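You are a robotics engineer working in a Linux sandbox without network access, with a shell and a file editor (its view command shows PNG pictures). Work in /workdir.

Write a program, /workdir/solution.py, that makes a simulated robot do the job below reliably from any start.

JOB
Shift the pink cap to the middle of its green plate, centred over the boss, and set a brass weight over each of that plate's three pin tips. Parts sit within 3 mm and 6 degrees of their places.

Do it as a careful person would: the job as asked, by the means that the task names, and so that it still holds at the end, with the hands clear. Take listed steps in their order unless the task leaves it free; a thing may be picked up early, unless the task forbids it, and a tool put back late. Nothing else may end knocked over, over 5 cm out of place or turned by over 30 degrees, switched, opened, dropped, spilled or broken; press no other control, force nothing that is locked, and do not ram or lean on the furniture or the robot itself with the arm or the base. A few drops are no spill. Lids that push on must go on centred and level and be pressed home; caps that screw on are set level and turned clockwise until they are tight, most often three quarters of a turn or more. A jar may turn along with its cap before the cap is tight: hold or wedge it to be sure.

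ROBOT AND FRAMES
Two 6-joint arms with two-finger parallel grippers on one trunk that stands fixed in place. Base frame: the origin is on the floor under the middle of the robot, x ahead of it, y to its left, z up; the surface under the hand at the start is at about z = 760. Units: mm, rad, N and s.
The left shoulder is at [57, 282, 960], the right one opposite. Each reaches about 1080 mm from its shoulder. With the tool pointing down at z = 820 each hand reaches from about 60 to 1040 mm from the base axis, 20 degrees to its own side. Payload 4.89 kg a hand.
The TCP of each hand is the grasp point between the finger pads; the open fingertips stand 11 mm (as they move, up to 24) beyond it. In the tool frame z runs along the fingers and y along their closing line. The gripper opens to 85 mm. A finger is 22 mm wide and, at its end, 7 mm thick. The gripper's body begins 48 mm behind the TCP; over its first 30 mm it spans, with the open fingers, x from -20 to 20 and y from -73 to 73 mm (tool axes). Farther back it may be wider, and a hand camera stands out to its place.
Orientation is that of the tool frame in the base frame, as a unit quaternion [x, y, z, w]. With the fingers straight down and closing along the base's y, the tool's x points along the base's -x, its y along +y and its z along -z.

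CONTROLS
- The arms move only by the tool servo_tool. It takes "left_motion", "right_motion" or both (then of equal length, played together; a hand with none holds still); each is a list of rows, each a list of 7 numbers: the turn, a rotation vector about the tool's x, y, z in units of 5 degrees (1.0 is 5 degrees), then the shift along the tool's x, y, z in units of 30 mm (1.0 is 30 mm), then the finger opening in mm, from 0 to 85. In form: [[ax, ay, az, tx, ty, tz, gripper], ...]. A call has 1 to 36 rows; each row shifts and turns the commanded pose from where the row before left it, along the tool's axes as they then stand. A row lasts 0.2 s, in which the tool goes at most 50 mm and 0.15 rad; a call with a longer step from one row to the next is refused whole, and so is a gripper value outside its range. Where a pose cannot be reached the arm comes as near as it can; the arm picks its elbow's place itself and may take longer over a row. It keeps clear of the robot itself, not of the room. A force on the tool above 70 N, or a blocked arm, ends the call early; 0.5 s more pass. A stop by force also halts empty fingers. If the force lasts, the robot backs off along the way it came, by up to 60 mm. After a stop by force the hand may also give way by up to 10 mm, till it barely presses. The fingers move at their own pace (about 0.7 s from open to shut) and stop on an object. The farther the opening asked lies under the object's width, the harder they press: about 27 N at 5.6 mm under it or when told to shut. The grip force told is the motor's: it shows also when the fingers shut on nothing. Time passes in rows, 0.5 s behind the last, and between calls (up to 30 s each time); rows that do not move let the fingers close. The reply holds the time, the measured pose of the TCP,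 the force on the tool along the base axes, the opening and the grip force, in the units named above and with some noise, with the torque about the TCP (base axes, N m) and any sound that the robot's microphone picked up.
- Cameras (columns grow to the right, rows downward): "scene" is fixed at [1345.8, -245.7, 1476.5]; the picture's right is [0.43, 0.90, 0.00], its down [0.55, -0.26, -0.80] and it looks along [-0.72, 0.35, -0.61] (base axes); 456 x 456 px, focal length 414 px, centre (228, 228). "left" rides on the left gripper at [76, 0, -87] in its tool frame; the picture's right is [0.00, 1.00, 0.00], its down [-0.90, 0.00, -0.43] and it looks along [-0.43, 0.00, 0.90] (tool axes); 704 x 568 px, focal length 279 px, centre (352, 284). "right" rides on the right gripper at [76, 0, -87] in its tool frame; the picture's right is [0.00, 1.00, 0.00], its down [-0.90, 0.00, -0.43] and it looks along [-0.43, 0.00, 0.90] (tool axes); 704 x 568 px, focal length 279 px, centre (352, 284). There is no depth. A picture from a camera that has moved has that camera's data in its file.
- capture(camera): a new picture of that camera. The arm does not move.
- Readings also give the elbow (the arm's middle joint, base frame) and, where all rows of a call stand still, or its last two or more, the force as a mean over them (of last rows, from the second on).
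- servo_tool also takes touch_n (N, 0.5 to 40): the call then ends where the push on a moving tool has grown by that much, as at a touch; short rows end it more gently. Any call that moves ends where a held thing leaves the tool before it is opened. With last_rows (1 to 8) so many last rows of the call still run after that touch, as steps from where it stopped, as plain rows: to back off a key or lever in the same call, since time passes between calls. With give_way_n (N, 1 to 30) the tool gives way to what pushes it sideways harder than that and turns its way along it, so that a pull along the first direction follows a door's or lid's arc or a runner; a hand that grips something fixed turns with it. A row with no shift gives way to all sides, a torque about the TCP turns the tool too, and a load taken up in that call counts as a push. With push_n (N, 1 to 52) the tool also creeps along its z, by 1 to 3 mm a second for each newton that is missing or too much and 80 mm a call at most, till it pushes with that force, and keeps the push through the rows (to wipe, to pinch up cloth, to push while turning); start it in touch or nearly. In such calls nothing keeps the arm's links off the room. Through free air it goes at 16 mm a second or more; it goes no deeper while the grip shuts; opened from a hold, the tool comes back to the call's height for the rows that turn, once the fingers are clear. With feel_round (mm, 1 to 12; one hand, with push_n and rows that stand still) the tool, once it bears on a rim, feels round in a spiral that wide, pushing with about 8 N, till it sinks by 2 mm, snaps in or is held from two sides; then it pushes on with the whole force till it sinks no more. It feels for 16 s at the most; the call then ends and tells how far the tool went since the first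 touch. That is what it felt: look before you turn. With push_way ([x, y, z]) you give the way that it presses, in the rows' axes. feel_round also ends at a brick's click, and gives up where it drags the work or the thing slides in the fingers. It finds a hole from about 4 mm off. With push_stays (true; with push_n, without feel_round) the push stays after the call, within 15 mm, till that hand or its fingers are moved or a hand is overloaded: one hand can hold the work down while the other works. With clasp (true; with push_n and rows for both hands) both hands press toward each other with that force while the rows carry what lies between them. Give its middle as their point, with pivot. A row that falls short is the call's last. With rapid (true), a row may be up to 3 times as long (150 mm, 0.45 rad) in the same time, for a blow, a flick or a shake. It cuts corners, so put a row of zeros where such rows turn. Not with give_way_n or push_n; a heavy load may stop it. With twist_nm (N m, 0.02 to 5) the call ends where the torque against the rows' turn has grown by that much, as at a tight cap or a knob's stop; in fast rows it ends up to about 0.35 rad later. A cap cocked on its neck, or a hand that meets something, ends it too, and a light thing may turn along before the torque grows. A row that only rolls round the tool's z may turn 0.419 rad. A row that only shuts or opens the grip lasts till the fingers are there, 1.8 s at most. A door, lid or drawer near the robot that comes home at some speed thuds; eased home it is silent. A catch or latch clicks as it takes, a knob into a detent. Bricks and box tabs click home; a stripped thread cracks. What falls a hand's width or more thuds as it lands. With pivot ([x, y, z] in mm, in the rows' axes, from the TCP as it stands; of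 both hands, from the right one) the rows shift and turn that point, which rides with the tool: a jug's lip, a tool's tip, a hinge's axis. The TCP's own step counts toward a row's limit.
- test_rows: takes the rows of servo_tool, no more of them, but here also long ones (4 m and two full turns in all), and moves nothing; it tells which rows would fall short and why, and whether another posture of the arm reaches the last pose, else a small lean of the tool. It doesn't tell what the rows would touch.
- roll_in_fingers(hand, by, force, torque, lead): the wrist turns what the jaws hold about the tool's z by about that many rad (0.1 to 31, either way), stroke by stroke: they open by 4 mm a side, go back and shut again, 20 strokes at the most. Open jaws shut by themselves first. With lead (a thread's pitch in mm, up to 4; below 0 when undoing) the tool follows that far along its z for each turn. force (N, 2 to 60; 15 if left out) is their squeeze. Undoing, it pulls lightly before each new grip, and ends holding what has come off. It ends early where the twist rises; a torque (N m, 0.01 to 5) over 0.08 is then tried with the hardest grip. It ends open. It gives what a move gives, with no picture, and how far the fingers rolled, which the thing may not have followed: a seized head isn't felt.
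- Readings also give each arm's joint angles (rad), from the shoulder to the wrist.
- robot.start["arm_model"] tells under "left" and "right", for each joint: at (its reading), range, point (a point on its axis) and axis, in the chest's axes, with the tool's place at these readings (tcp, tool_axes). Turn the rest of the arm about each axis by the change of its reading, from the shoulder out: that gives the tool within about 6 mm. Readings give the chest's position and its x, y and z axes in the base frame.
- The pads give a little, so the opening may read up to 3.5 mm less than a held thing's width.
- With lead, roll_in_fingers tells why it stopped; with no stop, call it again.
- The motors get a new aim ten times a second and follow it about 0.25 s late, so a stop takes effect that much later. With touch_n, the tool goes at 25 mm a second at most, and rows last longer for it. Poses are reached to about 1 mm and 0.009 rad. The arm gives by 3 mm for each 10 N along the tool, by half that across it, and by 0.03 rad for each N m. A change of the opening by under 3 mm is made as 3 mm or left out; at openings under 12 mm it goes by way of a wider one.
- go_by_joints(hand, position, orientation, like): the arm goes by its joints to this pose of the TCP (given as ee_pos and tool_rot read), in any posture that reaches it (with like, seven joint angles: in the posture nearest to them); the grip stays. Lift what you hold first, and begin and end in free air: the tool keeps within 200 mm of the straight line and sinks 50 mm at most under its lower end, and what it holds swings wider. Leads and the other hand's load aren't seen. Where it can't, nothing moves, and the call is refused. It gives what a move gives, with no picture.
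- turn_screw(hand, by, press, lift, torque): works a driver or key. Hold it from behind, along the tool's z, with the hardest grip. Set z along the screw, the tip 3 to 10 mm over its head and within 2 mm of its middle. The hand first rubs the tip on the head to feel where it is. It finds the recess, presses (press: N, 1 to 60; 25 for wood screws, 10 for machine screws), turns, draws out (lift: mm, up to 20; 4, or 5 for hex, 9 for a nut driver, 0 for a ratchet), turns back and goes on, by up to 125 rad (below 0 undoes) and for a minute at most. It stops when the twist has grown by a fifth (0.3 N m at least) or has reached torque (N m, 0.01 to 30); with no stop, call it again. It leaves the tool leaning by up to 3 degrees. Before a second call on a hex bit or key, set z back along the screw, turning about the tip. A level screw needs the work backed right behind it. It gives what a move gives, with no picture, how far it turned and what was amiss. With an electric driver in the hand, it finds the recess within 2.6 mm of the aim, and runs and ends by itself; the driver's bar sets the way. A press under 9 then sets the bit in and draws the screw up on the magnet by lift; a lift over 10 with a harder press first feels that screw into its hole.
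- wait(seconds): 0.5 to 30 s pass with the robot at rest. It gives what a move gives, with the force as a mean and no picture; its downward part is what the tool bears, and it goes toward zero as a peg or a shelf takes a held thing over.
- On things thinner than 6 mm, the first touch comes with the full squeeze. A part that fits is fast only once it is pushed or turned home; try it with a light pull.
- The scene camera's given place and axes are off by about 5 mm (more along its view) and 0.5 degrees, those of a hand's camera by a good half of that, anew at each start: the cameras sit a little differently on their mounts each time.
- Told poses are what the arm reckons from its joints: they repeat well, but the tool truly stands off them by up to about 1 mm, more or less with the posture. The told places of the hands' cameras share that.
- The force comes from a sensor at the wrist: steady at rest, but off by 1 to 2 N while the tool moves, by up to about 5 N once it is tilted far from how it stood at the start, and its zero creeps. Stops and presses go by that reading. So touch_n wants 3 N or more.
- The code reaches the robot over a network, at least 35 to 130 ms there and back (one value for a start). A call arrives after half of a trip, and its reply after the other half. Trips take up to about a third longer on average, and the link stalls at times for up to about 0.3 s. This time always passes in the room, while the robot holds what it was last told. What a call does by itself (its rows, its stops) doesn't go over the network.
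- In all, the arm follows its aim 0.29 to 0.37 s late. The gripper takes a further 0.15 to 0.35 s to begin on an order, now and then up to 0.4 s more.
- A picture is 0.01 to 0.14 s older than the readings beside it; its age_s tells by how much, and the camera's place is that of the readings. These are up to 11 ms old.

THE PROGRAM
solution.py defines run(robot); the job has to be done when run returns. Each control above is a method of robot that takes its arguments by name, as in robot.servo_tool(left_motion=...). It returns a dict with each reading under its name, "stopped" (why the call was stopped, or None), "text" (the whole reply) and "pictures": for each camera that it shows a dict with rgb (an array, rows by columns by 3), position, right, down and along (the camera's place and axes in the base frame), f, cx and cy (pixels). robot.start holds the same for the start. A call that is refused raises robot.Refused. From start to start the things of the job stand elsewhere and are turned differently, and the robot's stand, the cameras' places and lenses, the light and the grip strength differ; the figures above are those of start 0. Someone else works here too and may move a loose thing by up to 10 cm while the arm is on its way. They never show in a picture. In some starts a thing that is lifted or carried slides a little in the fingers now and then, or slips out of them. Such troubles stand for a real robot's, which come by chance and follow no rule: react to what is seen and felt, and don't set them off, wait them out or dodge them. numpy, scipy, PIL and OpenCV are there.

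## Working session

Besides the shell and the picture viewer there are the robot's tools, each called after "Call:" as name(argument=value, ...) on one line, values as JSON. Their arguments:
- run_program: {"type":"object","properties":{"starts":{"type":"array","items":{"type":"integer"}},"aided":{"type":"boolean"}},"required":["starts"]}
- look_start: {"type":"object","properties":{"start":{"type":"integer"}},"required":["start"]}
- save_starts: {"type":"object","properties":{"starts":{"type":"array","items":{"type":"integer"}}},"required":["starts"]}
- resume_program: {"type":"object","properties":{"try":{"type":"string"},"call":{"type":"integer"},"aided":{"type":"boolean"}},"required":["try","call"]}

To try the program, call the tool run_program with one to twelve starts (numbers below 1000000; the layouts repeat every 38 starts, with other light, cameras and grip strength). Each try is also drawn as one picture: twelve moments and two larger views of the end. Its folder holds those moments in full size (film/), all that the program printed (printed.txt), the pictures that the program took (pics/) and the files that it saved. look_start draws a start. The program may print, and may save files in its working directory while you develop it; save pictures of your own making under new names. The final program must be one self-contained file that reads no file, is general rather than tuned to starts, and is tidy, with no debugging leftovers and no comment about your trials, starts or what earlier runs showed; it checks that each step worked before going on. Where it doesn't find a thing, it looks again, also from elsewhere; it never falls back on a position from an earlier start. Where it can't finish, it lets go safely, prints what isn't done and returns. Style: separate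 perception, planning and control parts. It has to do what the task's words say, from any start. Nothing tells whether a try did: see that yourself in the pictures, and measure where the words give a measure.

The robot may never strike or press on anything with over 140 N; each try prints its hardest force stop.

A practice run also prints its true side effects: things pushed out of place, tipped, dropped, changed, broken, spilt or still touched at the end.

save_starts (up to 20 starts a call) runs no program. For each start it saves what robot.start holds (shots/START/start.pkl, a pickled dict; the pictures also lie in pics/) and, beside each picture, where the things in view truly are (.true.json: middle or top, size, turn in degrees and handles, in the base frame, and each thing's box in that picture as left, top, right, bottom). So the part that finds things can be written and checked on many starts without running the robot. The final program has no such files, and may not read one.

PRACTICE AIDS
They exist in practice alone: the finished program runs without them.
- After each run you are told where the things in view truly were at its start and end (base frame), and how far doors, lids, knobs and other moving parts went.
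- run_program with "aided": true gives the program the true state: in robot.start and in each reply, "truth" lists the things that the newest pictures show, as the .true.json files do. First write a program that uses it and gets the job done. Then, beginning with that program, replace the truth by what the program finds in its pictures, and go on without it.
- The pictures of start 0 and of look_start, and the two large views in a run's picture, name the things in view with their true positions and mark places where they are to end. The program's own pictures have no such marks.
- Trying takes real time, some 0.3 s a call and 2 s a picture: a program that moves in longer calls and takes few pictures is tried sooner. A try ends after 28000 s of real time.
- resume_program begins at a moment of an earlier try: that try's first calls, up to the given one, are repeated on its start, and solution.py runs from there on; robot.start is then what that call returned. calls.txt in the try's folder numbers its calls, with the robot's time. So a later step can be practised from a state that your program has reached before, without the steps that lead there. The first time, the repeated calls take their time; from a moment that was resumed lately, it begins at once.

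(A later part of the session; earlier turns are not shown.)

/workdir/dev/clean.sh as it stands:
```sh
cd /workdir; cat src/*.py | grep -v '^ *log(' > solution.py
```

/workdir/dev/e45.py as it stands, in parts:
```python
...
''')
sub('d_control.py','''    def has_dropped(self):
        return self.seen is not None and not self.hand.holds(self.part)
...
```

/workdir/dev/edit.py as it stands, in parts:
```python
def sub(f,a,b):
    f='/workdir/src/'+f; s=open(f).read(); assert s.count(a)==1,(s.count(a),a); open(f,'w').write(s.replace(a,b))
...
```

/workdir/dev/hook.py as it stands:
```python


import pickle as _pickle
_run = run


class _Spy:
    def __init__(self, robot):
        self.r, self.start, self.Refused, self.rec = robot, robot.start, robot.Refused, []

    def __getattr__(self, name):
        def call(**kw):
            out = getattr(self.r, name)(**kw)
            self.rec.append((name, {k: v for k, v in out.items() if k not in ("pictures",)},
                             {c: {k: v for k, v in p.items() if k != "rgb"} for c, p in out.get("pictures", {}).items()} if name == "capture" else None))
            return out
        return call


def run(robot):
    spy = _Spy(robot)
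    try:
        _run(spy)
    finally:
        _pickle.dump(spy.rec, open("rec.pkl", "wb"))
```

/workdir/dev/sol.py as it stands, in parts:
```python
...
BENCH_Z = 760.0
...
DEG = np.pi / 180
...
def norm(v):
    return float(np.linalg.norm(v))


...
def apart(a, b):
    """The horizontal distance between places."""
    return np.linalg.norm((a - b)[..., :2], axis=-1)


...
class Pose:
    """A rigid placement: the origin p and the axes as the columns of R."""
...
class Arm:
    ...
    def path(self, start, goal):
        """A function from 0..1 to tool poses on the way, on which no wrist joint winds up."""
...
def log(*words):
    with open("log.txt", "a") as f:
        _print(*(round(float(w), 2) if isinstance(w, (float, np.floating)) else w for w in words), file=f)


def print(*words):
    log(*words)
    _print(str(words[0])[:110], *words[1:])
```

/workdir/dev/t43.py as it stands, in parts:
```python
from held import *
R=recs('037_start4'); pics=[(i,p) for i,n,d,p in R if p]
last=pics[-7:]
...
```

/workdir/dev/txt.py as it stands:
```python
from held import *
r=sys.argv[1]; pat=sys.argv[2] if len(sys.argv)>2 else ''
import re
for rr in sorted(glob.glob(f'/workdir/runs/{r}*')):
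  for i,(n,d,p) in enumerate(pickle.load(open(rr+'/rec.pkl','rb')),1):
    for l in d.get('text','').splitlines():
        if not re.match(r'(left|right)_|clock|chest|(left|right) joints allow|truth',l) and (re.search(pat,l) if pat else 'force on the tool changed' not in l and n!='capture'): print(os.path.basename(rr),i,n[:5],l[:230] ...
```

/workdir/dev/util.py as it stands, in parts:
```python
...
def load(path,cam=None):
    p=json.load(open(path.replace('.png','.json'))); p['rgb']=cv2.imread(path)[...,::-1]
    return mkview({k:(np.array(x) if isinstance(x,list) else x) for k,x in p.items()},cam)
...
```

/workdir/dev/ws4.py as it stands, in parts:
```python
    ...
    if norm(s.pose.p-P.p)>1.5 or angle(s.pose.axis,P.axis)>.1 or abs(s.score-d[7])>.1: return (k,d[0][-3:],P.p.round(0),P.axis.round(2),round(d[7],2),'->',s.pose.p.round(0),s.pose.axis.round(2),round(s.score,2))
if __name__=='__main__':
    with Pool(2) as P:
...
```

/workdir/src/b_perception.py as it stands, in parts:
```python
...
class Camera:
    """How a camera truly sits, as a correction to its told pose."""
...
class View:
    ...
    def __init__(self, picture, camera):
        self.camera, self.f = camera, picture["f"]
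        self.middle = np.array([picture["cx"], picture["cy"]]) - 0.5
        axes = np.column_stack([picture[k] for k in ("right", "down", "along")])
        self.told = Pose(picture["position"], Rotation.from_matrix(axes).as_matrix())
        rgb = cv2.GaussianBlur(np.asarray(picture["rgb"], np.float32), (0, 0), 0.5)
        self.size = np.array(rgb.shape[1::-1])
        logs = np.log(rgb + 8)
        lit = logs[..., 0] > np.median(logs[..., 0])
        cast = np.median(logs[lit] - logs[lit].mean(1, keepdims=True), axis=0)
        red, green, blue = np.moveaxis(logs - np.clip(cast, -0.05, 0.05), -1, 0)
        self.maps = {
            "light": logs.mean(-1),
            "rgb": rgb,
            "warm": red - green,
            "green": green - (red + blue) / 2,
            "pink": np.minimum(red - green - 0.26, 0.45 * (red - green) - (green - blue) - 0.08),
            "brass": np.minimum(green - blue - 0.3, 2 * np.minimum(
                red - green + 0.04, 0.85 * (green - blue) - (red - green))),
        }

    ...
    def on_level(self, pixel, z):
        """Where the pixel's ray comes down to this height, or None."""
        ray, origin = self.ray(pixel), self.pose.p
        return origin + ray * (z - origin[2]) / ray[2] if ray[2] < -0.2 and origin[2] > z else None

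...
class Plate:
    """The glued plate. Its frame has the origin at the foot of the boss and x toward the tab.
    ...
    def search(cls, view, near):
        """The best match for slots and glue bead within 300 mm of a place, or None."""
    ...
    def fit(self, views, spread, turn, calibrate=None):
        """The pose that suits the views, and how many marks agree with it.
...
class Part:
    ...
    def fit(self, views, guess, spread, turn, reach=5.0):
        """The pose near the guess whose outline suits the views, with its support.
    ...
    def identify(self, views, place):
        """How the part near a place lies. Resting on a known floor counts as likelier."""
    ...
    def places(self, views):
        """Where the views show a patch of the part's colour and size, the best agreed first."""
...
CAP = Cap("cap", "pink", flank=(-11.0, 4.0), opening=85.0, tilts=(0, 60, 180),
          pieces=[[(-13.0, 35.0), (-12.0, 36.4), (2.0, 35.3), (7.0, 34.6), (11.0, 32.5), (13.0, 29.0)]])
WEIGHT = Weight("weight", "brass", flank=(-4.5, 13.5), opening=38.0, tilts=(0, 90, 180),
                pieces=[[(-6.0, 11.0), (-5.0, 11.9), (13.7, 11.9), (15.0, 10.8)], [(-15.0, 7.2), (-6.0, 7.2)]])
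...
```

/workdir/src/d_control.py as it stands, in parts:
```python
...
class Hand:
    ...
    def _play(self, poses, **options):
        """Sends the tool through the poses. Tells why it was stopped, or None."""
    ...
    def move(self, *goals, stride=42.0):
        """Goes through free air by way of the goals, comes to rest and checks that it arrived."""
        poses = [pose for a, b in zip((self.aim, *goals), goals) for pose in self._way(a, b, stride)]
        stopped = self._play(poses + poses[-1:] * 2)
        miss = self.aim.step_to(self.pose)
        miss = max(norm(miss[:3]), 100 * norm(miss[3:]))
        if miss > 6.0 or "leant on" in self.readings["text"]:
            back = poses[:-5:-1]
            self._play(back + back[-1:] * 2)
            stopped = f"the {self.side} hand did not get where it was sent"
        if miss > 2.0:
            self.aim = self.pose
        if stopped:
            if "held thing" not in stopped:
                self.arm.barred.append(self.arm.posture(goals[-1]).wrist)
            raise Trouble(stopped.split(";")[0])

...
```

```bash
cd /workdir/dev && cat > t44.py <<'EOF'
from util import *
import sys
def pics(r): return sorted(p for p in glob.glob(f'{r}/pics/*_left.png') if not os.path.basename(p).startswith('000'))
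def calibrated(r):
    P=pics(r); cam=Camera(); v=load(P[0],cam)
    eye=v.pose; near=v.on_level(v.middle+[0,-84],BENCH_Z)
    plate=Plate.search(v,near)
    if not plate: return None
    plate=Plate(Pose(np.r_[plate.pose.p[:2],Plate.HEIGHT],plate.pose.R))
    vs=[load(p,cam) for p in P[1:5]]
    pose,ag=plate.fit(vs,8.0,3*DEG,calibrate=cam)
    return cam if ag>=320 else None
if __name__=='__main__':
  for r in sorted(sum((glob.glob(f'/workdir/runs/{a}*') for a in sys.argv[1:]),[])):
    try: cam=calibrated(r)
    except Exception as e: cam=None
    if not cam: print(r,'no calibration'); continue
    P=pics(r)[5:]; num=lambda p:int(os.path.basename(p)[:3]); n=0; hits=[]
    if '037_start4' in r: P=P[-7:]
    for a,b in zip(P,P[1:]):
        ja,jb=[json.load(open(x.replace('.png','.json')))['position'] for x in (a,b)]
        if num(b)-num(a)>3 or not 130<norm(np.subtract(ja,jb))<260 or abs(ja[2]-jb[2])>5: continue
        views=[load(a,cam),load(b,cam)]; caps=CAP.places(views)[:2]; n+=1
        if not caps: continue
        for w in WEIGHT.places(views)[:6]:
            if any(apart(w,c)<50 for c in caps):
                s=WEIGHT.identify(views,w); hits.append((num(a),w.round(),s.pose.p.round(1),round(s.score,2)))
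    print(os.path.basename(r),n,*[h for h in hits if h[-1]>0.4],len(hits),flush=True)
EOF
(timeout 560 python t44.py 037_start4 031 > /tmp/o1.txt 2>&1 &) ; timeout 560 python t44.py 032 030 > /tmp/o2.txt 2>&1; sleep 5; cat /tmp/o1.txt /tmp/o2.txt | sed 's/array//g; s/np.float64//g' | cut -c1-260
```

```text
031_start380 9 0
031_start381 8 0
031_start382 14 0
031_start383 9 0
031_start384 14 0
031_start385 8 0
031_start386 8 0
031_start387 8 0
031_start388 11 0
031_start389 35 0
031_start390 7 0
031_start391 12 0
037_start4 2 (809, ([1039.,  114.,  844.]), ([1037.9,  113.9,  840.8]), 0.73) (817, ([1039.,  114.,  844.]), ([1037.8,  113.5,  840.8]), 0.72) 2
030_start11 29 0
030_start4 10 0
030_start6 10 0
030_start7 4 0
032_start392 9 0
032_start393 8 0
032_start394 6 0
032_start395 29 0
032_start396 9 0
032_start397 10 0
032_start398 9 0
032_start399 9 0
032_start400 10 0
032_start401 8 0
032_start402 10 0
032_start403 7 0
```

```bash
cd /workdir && python - <<'EOF'
import pickle,numpy as np
s=pickle.load(open('shots/4/start.pkl','rb'))
def plain(x):
    if isinstance(x,dict): return {k:plain(v) for k,v in x.items()}
    return np.asarray(x).tolist() if isinstance(x,(np.ndarray,list,tuple)) else x
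open('dev/resume4.py','w').write('''

_job_run = run


def run(robot):
    start = dict(robot.wait(seconds=0.5))
    start["arm_model"] = robot.start.get("arm_model") or %r
    start["pictures"] = {c: robot.capture(camera=c)["pictures"][c] for c in ("scene", "left", "right")}
    robot.start = start
    _job_run(robot)
''' % plain(s['arm_model']))
EOF
cat dev/sol.py dev/hook.py dev/resume4.py > solution.py; tail -4 runs/037_start4/calls.txt
```

```text
759 1794.6 s servo_tool
760 1797.1 s servo_tool
761 1804.0 s servo_tool
762 1805.2 s servo_tool
```

Call:
resume_program(try="037_start4", call=762, aided=true)

```text
start 4: the program ran to its end; ended at 2631 s after 301 calls; force stops 0; side effects: none; picture: runs/038_start4/film.png
truly, at the start (base frame, mm): pink cap middle [921.0, 164.0, 817.0], turned 55.0 degrees; brass weight middle [690.0, -122.0, 775.0], turned -71.0 degrees; brass weight middle [634.0, -124.0, 775.0], turned -59.0 degrees; brass weight middle [584.0, -67.0, 775.0], turned -69.0 degrees; ink pad middle [715.0, 295.0, 768.0], turned -90.0 degrees; rubber stamp middle [735.0, 410.0, 799.0], turned -85.0 degrees; batch card middle [715.0, 135.0, 760.0], its own corners [[658.0, 65.0, 760.0], [762.0, 57.0, 760.0], [773.0, 205.0, 760.0], [668.0, 212.0, 760.0]], 100% lying open; hex key middle [700.0, -35.0, 762.0], turned -65.0 degrees; sponge middle [710.0, -420.0, 776.0]
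truly, at the end (base frame, mm): pink cap middle [1031.0, 124.0, 815.0], turned 62.0 degrees; brass weight middle [1128.0, 30.0, 817.0], turned 133.0 degrees; brass weight middle [1128.0, 147.0, 817.0], turned 32.0 degrees; brass weight middle [918.0, 31.0, 817.0], turned -146.0 degrees
truly, parts that move: short fixture drawer slides from 0 (shut) to 420 (open) mm: 0 at the start, 0 to 159.4 on the way, 0 at the end
Trouble: something stands where the weight is to go.
Trouble: stopped in row 8 (left hand): the held thing left the tool.
Trouble: the weight does not come to rest at its place.
Trouble: the left hand did not get where it was sent.
Trouble: the weight slipped out of the fingers.
Trouble: stopped in row 9 (left hand): the held thing left the tool.
Trouble: stopped in row 17 (left hand): the held thing left the tool.
Done: the cap and the three weights are in place.
```

```bash
cd /workdir && cp dev/clean_v7.py solution.py; grep -v "^calib\|^bare\|^round \|^neigh\|^drawer seen" runs/038_start4/log.txt | sed 's/ put \[.*//; s/planned.*//' | cut -c1-140 | sed -n 1,75p; cd dev; python txt.py 038_start4 "leant|short|blocked" | head
```

```text
inspect cap [1034.51  128.77  812.  ] [1034.36  127.8   812.  ] [1035.51  124.8   815.41] [-0. -0.  1.] 0.85
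move left 7.96 [552.51 124.65 771.9 ] [-0.5   0.87  0.  ] pick [1028.92  113.56  859.98] [ 0.57  0.   -0.82] [-0.82 -0.01 -0.57]
pick weight [ 0.79  0.56 -0.05] held [ 3.96  0.87 20.95] 
slid [-0.59  1.12 -0.81] 0.0
put weight True [ 0.68 -1.22  0.72] slack 201.32
inspect cap [1034.51  128.77  812.  ] [1035.34  125.38  816.  ] [1035.58  125.23  815.38] [-0. -0.  1.] 0.97
move left 8.52 [1032.51  124.64  815.24] [-0. -0.  1.] pick [1034.94  125.64  826.9 ] [ 0.48 -0.31 -0.82] [ 0.69 -0.45  0.57]
pick cap [-0.3   0.28 -0.8 ] held [-7.68  0.71 11.54] 
slid [-0.01 -0.06  0.28] 0.0
put cap True [-0.52  0.71 -1.33] slack 29.96
audit the cap over the boss [-0.38  0.86  0.  ] 0.91
drawer 160.0 [ -0.41 157.56  -0.54] None [2.5, -6.7, 2.2]
inspect weight [552.51 124.65 771.9 ] [553.24 122.42 772.  ] [554.76 121.44 772.47] [-0.5   0.87  0.  ] 1.04
move left 10.58 [1129.41  190.87  817.24] [-0. -0.  1.] pick [545.79 137.09 791.81] [ 0.29 -0.5  -0.82] [-0.41  0.71 -0.57]
pick weight [-0.26  0.49 -0.09] held [-4.61  0.86 26.52] 
Trouble: something stands where the weight is to go.
inspect weight [1129.41  190.87  817.24] [1129.3   190.59  824.  ] [1129.81  190.21  817.9 ] [-0. -0.  1.] 1.05
move left 14.13 [1129.41  190.87  817.24] [-0. -0.  1.] pick [1111.84  193.05  837.58] [ 0.81 -0.13 -0.57] [-0.57  0.09 -0.82]
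pick weight [ 1.91  0.   -0.08] held [ 3.91  0.91 26.6 ] 
Trouble: stopped in row 8 (left hand): the held thing left the tool.
inspect weight [1112.8  192.1  817.9] [1129.17  190.41  824.  ] [1129.36  190.29  817.93] [-0. -0.  1.] 1.08
move left 13.92 [1129.41  190.87  817.24] [-0. -0.  1.] pick [1111.4   193.13  837.6 ] [ 0.81 -0.13 -0.57] [-0.57  0.09 -0.82]
pick weight [ 1.99 -0.07  0.11] held [ 4.16  0.16 26.54] 
slid [0.07 0.5  0.  ] 0.0
put weight True [-0.74 -0.75  7.02] slack 6.62
round2 True [-0.86 -0.78  7.01] [-1.2, -1.1, -0.1]
slid [0.05 0.04 1.  ] 0.0
put weight True [ 0.32 -0.05  7.13] slack 6.96
round2 True [ 0.22 -0.15  7.13] [-1.4, -1.2, 0.4]
slid [0.02 0.09 1.12] 0.0
put weight True [-0.22 -0.41  7.19] slack 7.1
round2 True [-0.32 -0.42  7.2 ] [-1.2, -1.1, 0.3]
Trouble: the weight does not come to rest at its place.
inspect weight [1108.4   192.9   817.93] [1097.83  184.92  816.  ] [1099.49  184.62  814.74] [-1.   -0.06 -0.  ] 1.02
Trouble: the left hand did not get where it was sent.
inspect weight [1108.4   192.9   817.93] [1097.79  184.99  816.  ] [1099.71  184.93  814.6 ] [-1.   -0.06 -0.  ] 1.02
move left 9.06 [552.51 274.65 775.  ] [0. 0. 1.] pick [1078.44  183.74  831.3 ] [ 0.77  0.04 -0.64] [-0.64 -0.04 -0.77]
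pick weight [-0.71  0.15  0.12] held [-2.31  0.85 27.7 ] 
Trouble: the weight slipped out of the fingers.
inspect weight [548.  289.9 814.6] [554.16 275.37 784.  ] [553.84 274.64 775.7 ] [ 0. -0.  1.] 1.01
move left 9.75 [1129.41  190.87  817.24] [-0. -0.  1.] pick [549.98 289.05 793.08] [ 0.21 -0.79 -0.57] [ 0.15 -0.55  0.82]
pick weight [ 0.3  -0.04 -0.08] held [-5.98  0.87 21.82] 
slid [ 0.25 -0.09 -1.38] 0.0
put weight True [-0.32  0.06  3.48] slack 2.65
round2 True [-0.62 -0.24  3.18] [-2.3, -0.3, -0.4]
slid [ 0.36  0.04 -0.69] 0.0
put weight True [0.36 0.14 1.51] slack 4.13
round2 True [0.26 0.13 0.81] [-1.0, -1.1, -0.5]
drawer 0.0 [  -0.61 -158.97   -0.54] None [-5.6, 4.0, -3.0]
audit the cap over the boss [-0.43  0.75  0.06] 0.91
audit a weight over the far corner pin [0.08 0.01 0.33] 0.94
drawer 160.0 [ -0.61 159.46   0.26] None [-3.1, -6.0, 3.8]
inspect weight [1099.71  184.93  814.6 ] [1133.32  306.01  816.  ] [1130.    307.36  817.44] [ 0. -0.  1.] 0.83
move left 14.92 [1129.41  307.92  817.24] [-0. -0.  1.] pick [1111.32  302.35  835.48] [ 0.79  0.21 -0.57] [0.55 0.15 0.82]
pick weight [-0.71  0.52 -0.06] held [-6.42  0.66 25.65] 
slid [-0.16 -0.11  0.5 ] 0.0
put weight True [0.33 0.4  0.38] slack 2.91
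drawer 0.0 [  -0.41 -158.93   -1.14] None [-2.0, 3.4, -3.2]
audit the cap over the boss [-0.52  0.58 -0.05] 0.9
audit a weight over the far corner pin [-0.02 -0.    0.28] 0.95
audit a weight over the pin of the far side [-0.18 -0.31  0.4 ] 0.93
inspect weight [545.6  137.7  772.47] [554.86 122.51 772.  ] [556.29 121.6  772.43] [-0.5   0.87  0.  ] 1.08
move left 6.09 [917.71  31.54 817.24] [-0. -0.  1.] pick [549.52 133.43 792.01] [ 0.21 -0.37 -0.91] [-0.45  0.79 -0.42]
pick weight [ 0.11 -0.11 -0.08] held [-5.63  0.77 24.65] 
Trouble: stopped in row 9 (left hand): the held thing left the tool.
inspect weight [672.8  135.2  772.43] [639.72 187.76 776.  ] [638.45 188.69 772.71] [ 0.53 -0.85 -0.  ] 0.99
move left 5.59 [917.71  31.54 817.24] [-0. -0.  1.] pick [645.61 177.09 792.29] [-0.22  0.36 -0.91] [ 0.48 -0.77 -0.42]
pick weight [-0.41 -0.22 -0.26] held [-3.93  0.83 23.21] 
Trouble: stopped in row 17 (left hand): the held thing left the tool.
inspect weight [752.4  175.2  772.71] [698.99 152.4  776.  ] [699.13 150.36 772.55] [ 0.27  0.96 -0.  ] 1.03
move left 6.24 [917.71  31.54 817.24] [-0. -0.  1.] pick [702.76 163.5  792.13] [-0.11 -0.41 -0.91] [ 0.24  0.87 -0.42]
pick weight [ 0.3   0.45 -0.13] held [-5.34  0.85 24.16] 
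slid [-0.09 -0.07 -2.5 ] 0.0
put weight True [-0.73 -0.05  2.22] slack 25.3
round2 True [ 0.75  0.23 -0.42] [-5.3, -1.1, -0.8]
```

```bash
cd /workdir/dev && python - <<'EOF'
from held import *
R=pickle.load(open('/workdir/runs/038_start4/rec.pkl','rb'))
prev=None
for i,(n,d,p) in enumerate(R,1):
    if n=='capture': continue
    extra=[l for l in d['text'].splitlines() if not l.startswith(('left','right','clock','chest','truth')) and 'changed by as much' not in l]
    if 95<i<125 or extra: print(i,d['clock'],d['left_ee_pos'],np.round(d['left_joint angles'],2),[e[:150] for e in extra])
EOF
```

```text
95 2086.0 [1112.9, 192.1, 867.4] [ 0.07  1.52  0.    0.21  2.68  1.5  -0.04] ['stopped in row 8 (left hand): the held thing left the tool; the commanded pose is now the measured one']
96 2087.7 [1112.9, 192.0, 867.4] [ 0.07  1.52  0.    0.21  2.68  1.5  -0.04] []
97 2090.2 [1112.8, 192.1, 907.6] [ 0.07  1.46  0.    0.22  2.64  1.5  -0.04] []
98 2098.7 [1044.7, 350.5, 892.4] [-0.15  1.2   0.    0.51  2.09  1.22  2.44] []
100 2101.7 [966.8, 149.3, 892.1] [0.08 1.02 0.   0.88 2.36 1.32 2.68] []
102 2110.8 [1111.3, 193.5, 882.1] [ 0.07  1.47  0.    0.26  2.69  1.51 -0.05] []
104 2113.8 [1113.0, 192.9, 838.0] [ 0.07  1.57  0.    0.16  2.7   1.51 -0.05] []
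105 2115.8 [1112.9, 192.9, 838.1] [ 0.07  1.57  0.    0.16  2.7   1.51 -0.05] []
107 2118.3 [1113.1, 193.0, 867.2] [ 0.07  1.52  0.    0.21  2.68  1.51 -0.05] []
108 2120.0 [1111.0, 193.3, 891.9] [ 0.07  1.46  0.    0.27  2.68  1.51 -0.05] []
109 2121.3 [1110.0, 193.3, 891.8] [ 0.07  1.45  0.    0.29  2.69  1.51 -0.05] []
110 2123.6 [1110.2, 194.2, 855.9] [ 0.07  1.5   0.    0.26  2.73  1.51 -0.05] []
111 2125.1 [1110.2, 194.2, 856.0] [ 0.07  1.5   0.    0.26  2.72  1.51 -0.05] []
113 2126.6 [1107.9, 192.6, 855.9] [ 0.07  1.48  0.    0.3   2.74  1.5  -0.04] []
114 2130.1 [1108.2, 192.4, 843.5] [ 0.07  1.51  0.    0.28  2.75  1.5  -0.04] []
115 2131.8 [1108.0, 192.4, 843.4] [ 0.07  1.51  0.    0.29  2.76  1.5  -0.04] []
116 2133.4 [1110.2, 193.2, 856.6] [ 0.07  1.5   0.    0.26  2.72  1.5  -0.04] []
118 2134.9 [1109.1, 193.2, 856.3] [ 0.07  1.49  0.    0.28  2.73  1.5  -0.04] []
119 2138.6 [1109.4, 193.0, 843.3] [ 0.07  1.52  0.    0.26  2.74  1.51 -0.05] []
120 2140.2 [1109.3, 192.9, 843.3] [ 0.07  1.52  0.    0.26  2.74  1.51 -0.05] []
121 2141.9 [1110.3, 194.0, 856.4] [ 0.07  1.5   0.    0.26  2.72  1.49 -0.05] []
123 2143.4 [1108.8, 192.8, 856.9] [ 0.07  1.49  0.    0.29  2.73  1.49 -0.05] []
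124 2147.0 [1108.7, 192.9, 843.4] [ 0.07  1.51  0.    0.27  2.75  1.49 -0.05] []
149 2222.6 [547.9, 290.3, 817.8] [-0.35  0.35  0.    2.33  2.66  0.88  1.52] ['stopped in row 15 (left hand): the held thing left the tool; the commanded pose is now the measured one']
183 2310.2 [911.2, 258.5, 807.4] [ 0.19  1.28  0.    0.44  1.59  2.17 -1.34] ['heard: click']
228 2438.3 [911.4, 258.3, 806.8] [ 0.19  1.28  0.    0.45  1.6   2.17 -1.34] ['heard: click']
252 2495.8 [672.9, 135.7, 845.5] [ 0.26  0.55  0.    1.85  2.76  1.66 -1.31] ['stopped in row 9 (left hand): the held thing left the tool; the commanded pose is now the measured one']
266 2533.7 [752.1, 174.5, 845.0] [0.33 0.8  0.   1.31 2.08 2.11 0.9 ] ['stopped in row 17 (left hand): the held thing left the tool; the commanded pose is now the measured one']
287 2603.2 [903.3, 16.1, 832.8] [ 0.53  1.43  0.    0.5   2.43  2.64 -2.14] ['the left tool went since the first touch: [1.5, 0.2, -2.3]']
```

```bash
cd /workdir/dev && python - <<'EOF'
from held import *
R=pickle.load(open('/workdir/runs/038_start4/rec.pkl','rb'))
for i,(n,d,p) in enumerate(R,1):
    if n!='capture' and 125<i<142: print(i,d['clock'],d['left_ee_pos'],np.round(d['left_joint angles'],2),d['left_contact_force'],d['left_elbow'])
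EOF
```

```text
126 2150.0 [1108.3, 192.9, 843.2] [ 0.07  1.51  0.    0.29  2.77  1.49 -0.05] [-1.0, -1.3, 0.0] [483.2, 383.1, 985.1]
127 2151.9 [1108.4, 192.8, 843.3] [ 0.07  1.51  0.    0.28  2.75  1.49 -0.05] [-1.6, -1.1, -0.9] [483.2, 383.1, 985.1]
128 2154.3 [1108.4, 192.9, 882.9] [ 0.07  1.45  0.    0.31  2.72  1.49 -0.05] [-1.6, -1.4, -1.0] [479.9, 383.0, 1013.1]
129 2162.9 [1041.0, 351.2, 893.2] [-0.15  1.18  0.    0.54  2.11  1.22  2.45] [-1.0, -0.3, -0.1] [448.9, 473.1, 1123.0]
131 2165.9 [963.2, 150.1, 893.7] [0.08 1.01 0.   0.89 2.35 1.32 2.68] [-1.0, 0.4, -0.2] [417.0, 382.9, 1187.0]
133 2172.5 [482.4, 146.3, 1095.5] [ 0.29 -0.06  0.    1.77  1.79  1.54  2.85] [-0.4, 0.2, 0.1] [35.2, 420.1, 1383.9]
134 2174.3 [551.0, 145.4, 1066.6] [0.24 0.07 0.   1.73 1.94 1.51 2.82] [-1.0, 0.0, -0.1] [88.0, 405.9, 1384.0]
135 2181.2 [1040.5, 351.2, 892.0] [-0.15  1.18  0.    0.55  2.11  1.22  2.44] [-1.3, 0.0, -0.3] [449.0, 472.9, 1124.1]
137 2184.2 [962.3, 149.8, 891.7] [0.08 1.   0.   0.9  2.37 1.32 2.67] [-1.6, 0.5, -0.2] [416.9, 383.0, 1188.0]
139 2190.6 [551.9, 99.1, 1090.0] [0.36 0.3  0.   1.32 1.45 1.61 2.92] [-1.0, 0.0, -0.2] [175.0, 369.0, 1366.0]
141 2203.2 [1078.0, 183.3, 876.2] [0.13 1.35 0.   0.48 2.69 1.72 0.12] [-1.7, -1.4, -0.4] [470.0, 357.9, 1055.0]
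```

```bash
cd /workdir/dev && cat > e46.py <<'EOF'
from edit import sub
sub('d_control.py','''        stopped = self._play(poses + poses[-1:] * 2)
        miss =''','''        tolerance = 6.0 + 0.01 * norm(goals[-1].p - self.aim.p)  # rows are relative, so errors grow on the way
        stopped = self._play(poses + poses[-1:] * 2)
        miss =''')
sub('d_control.py','if miss > 6.0 or','if miss > tolerance or')
EOF
python e46.py && cd .. && sh dev/build.sh && sh dev/clean.sh && python -c "import ast;ast.parse(open('solution.py').read())" && awk 'length>120' solution.py; grep -c "log(" solution.py; grep -n "log(" solution.py; diff dev/clean_v7.py solution.py; cp solution.py dev/clean_v8.py
```

```text
2
158:        logs = np.log(rgb + 8)
539:                rim, hollow = np.log(view.sample("rgb", view.project(pose.place(rings)))[..., 0] + 8)
546a547
>     FLOORS = {**Part.FLOORS, Plate.HEIGHT + 26.0: 1.0}  # it may also have fallen on the cap
994a996
>         tolerance = 6.0 + 0.01 * norm(goals[-1].p - self.aim.p)  # rows are relative, so errors grow on the way
998c1000
<         if miss > 6.0 or "leant on" in self.readings["text"]:
---
>         if miss > tolerance or "leant on" in self.readings["text"]:
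1109a1112
>             hover = aligned(self.move.put, self.held, target).shifted(UP * self.HOVER)
1116c1119
<         hand.move(tool.shifted(UP * 9), stride=10.0)
---
>         hand.move(tool.at_height(hand.aim.p[2]), stride=10.0)
1123a1127,1128
>         slide = max(miss[2] - Plate.PIN_HEIGHT - 1.0, 0.0)  # what a pin under the part can't account for
>         self.seen = self.seen.shifted(-UP * slide @ (hand.pose @ hand.mount).R)
1130,1132d1134
<     def has_dropped(self):
<         return self.seen is not None and not self.hand.holds(self.part)
< 
1136,1139c1138,1141
<         if self.seen is not None and hand.holds(self.part):
<             if apart(hand.aim.p, pick.p) > 8:
<                 with reporting():
<                     hand.travel(pick.shifted(UP * 25))
---
>         if self.seen and hand.holds(self.part) and apart(hand.aim.p, pick.p) > 8:
>             with reporting():
>                 hand.travel(pick.shifted(UP * 25))
>         if self.seen and hand.holds(self.part):
1384c1386
<                 if apart(place, source.p) > part.radius + kind.radius - 4:
---
>                 if kind is not part or apart(place, source.p) > 2 * part.radius - 4:
1386c1388
<                     if sighting.score > 0.55 and apart(sighting.pose.p, source.p) > part.radius:
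---
>                     if sighting.score > 0.55 and (kind is not part or apart(sighting.pose.p, source.p) > part.radius):
1450c1452
<         """Moves a neighbour that may stand in the fingers' way. Tells whether there was such a move."""
---
>         """Moves a neighbour that may be in the fingers' way. Tells whether there was such a move."""
1462a1465,1466
>             if any(apart(pose.p, source.p) < part.radius and kind.foot(pose) > source.p[2] for kind, pose in others):
>                 return self.make_room(part, source, others)  # something lies on it
1494c1498,1499
<             if carry.has_dropped():
---
>             carry.give_up()
>             if carry.seen:  # dropped or set down, it lies about under the hand
1498d1502
<             carry.give_up()
```

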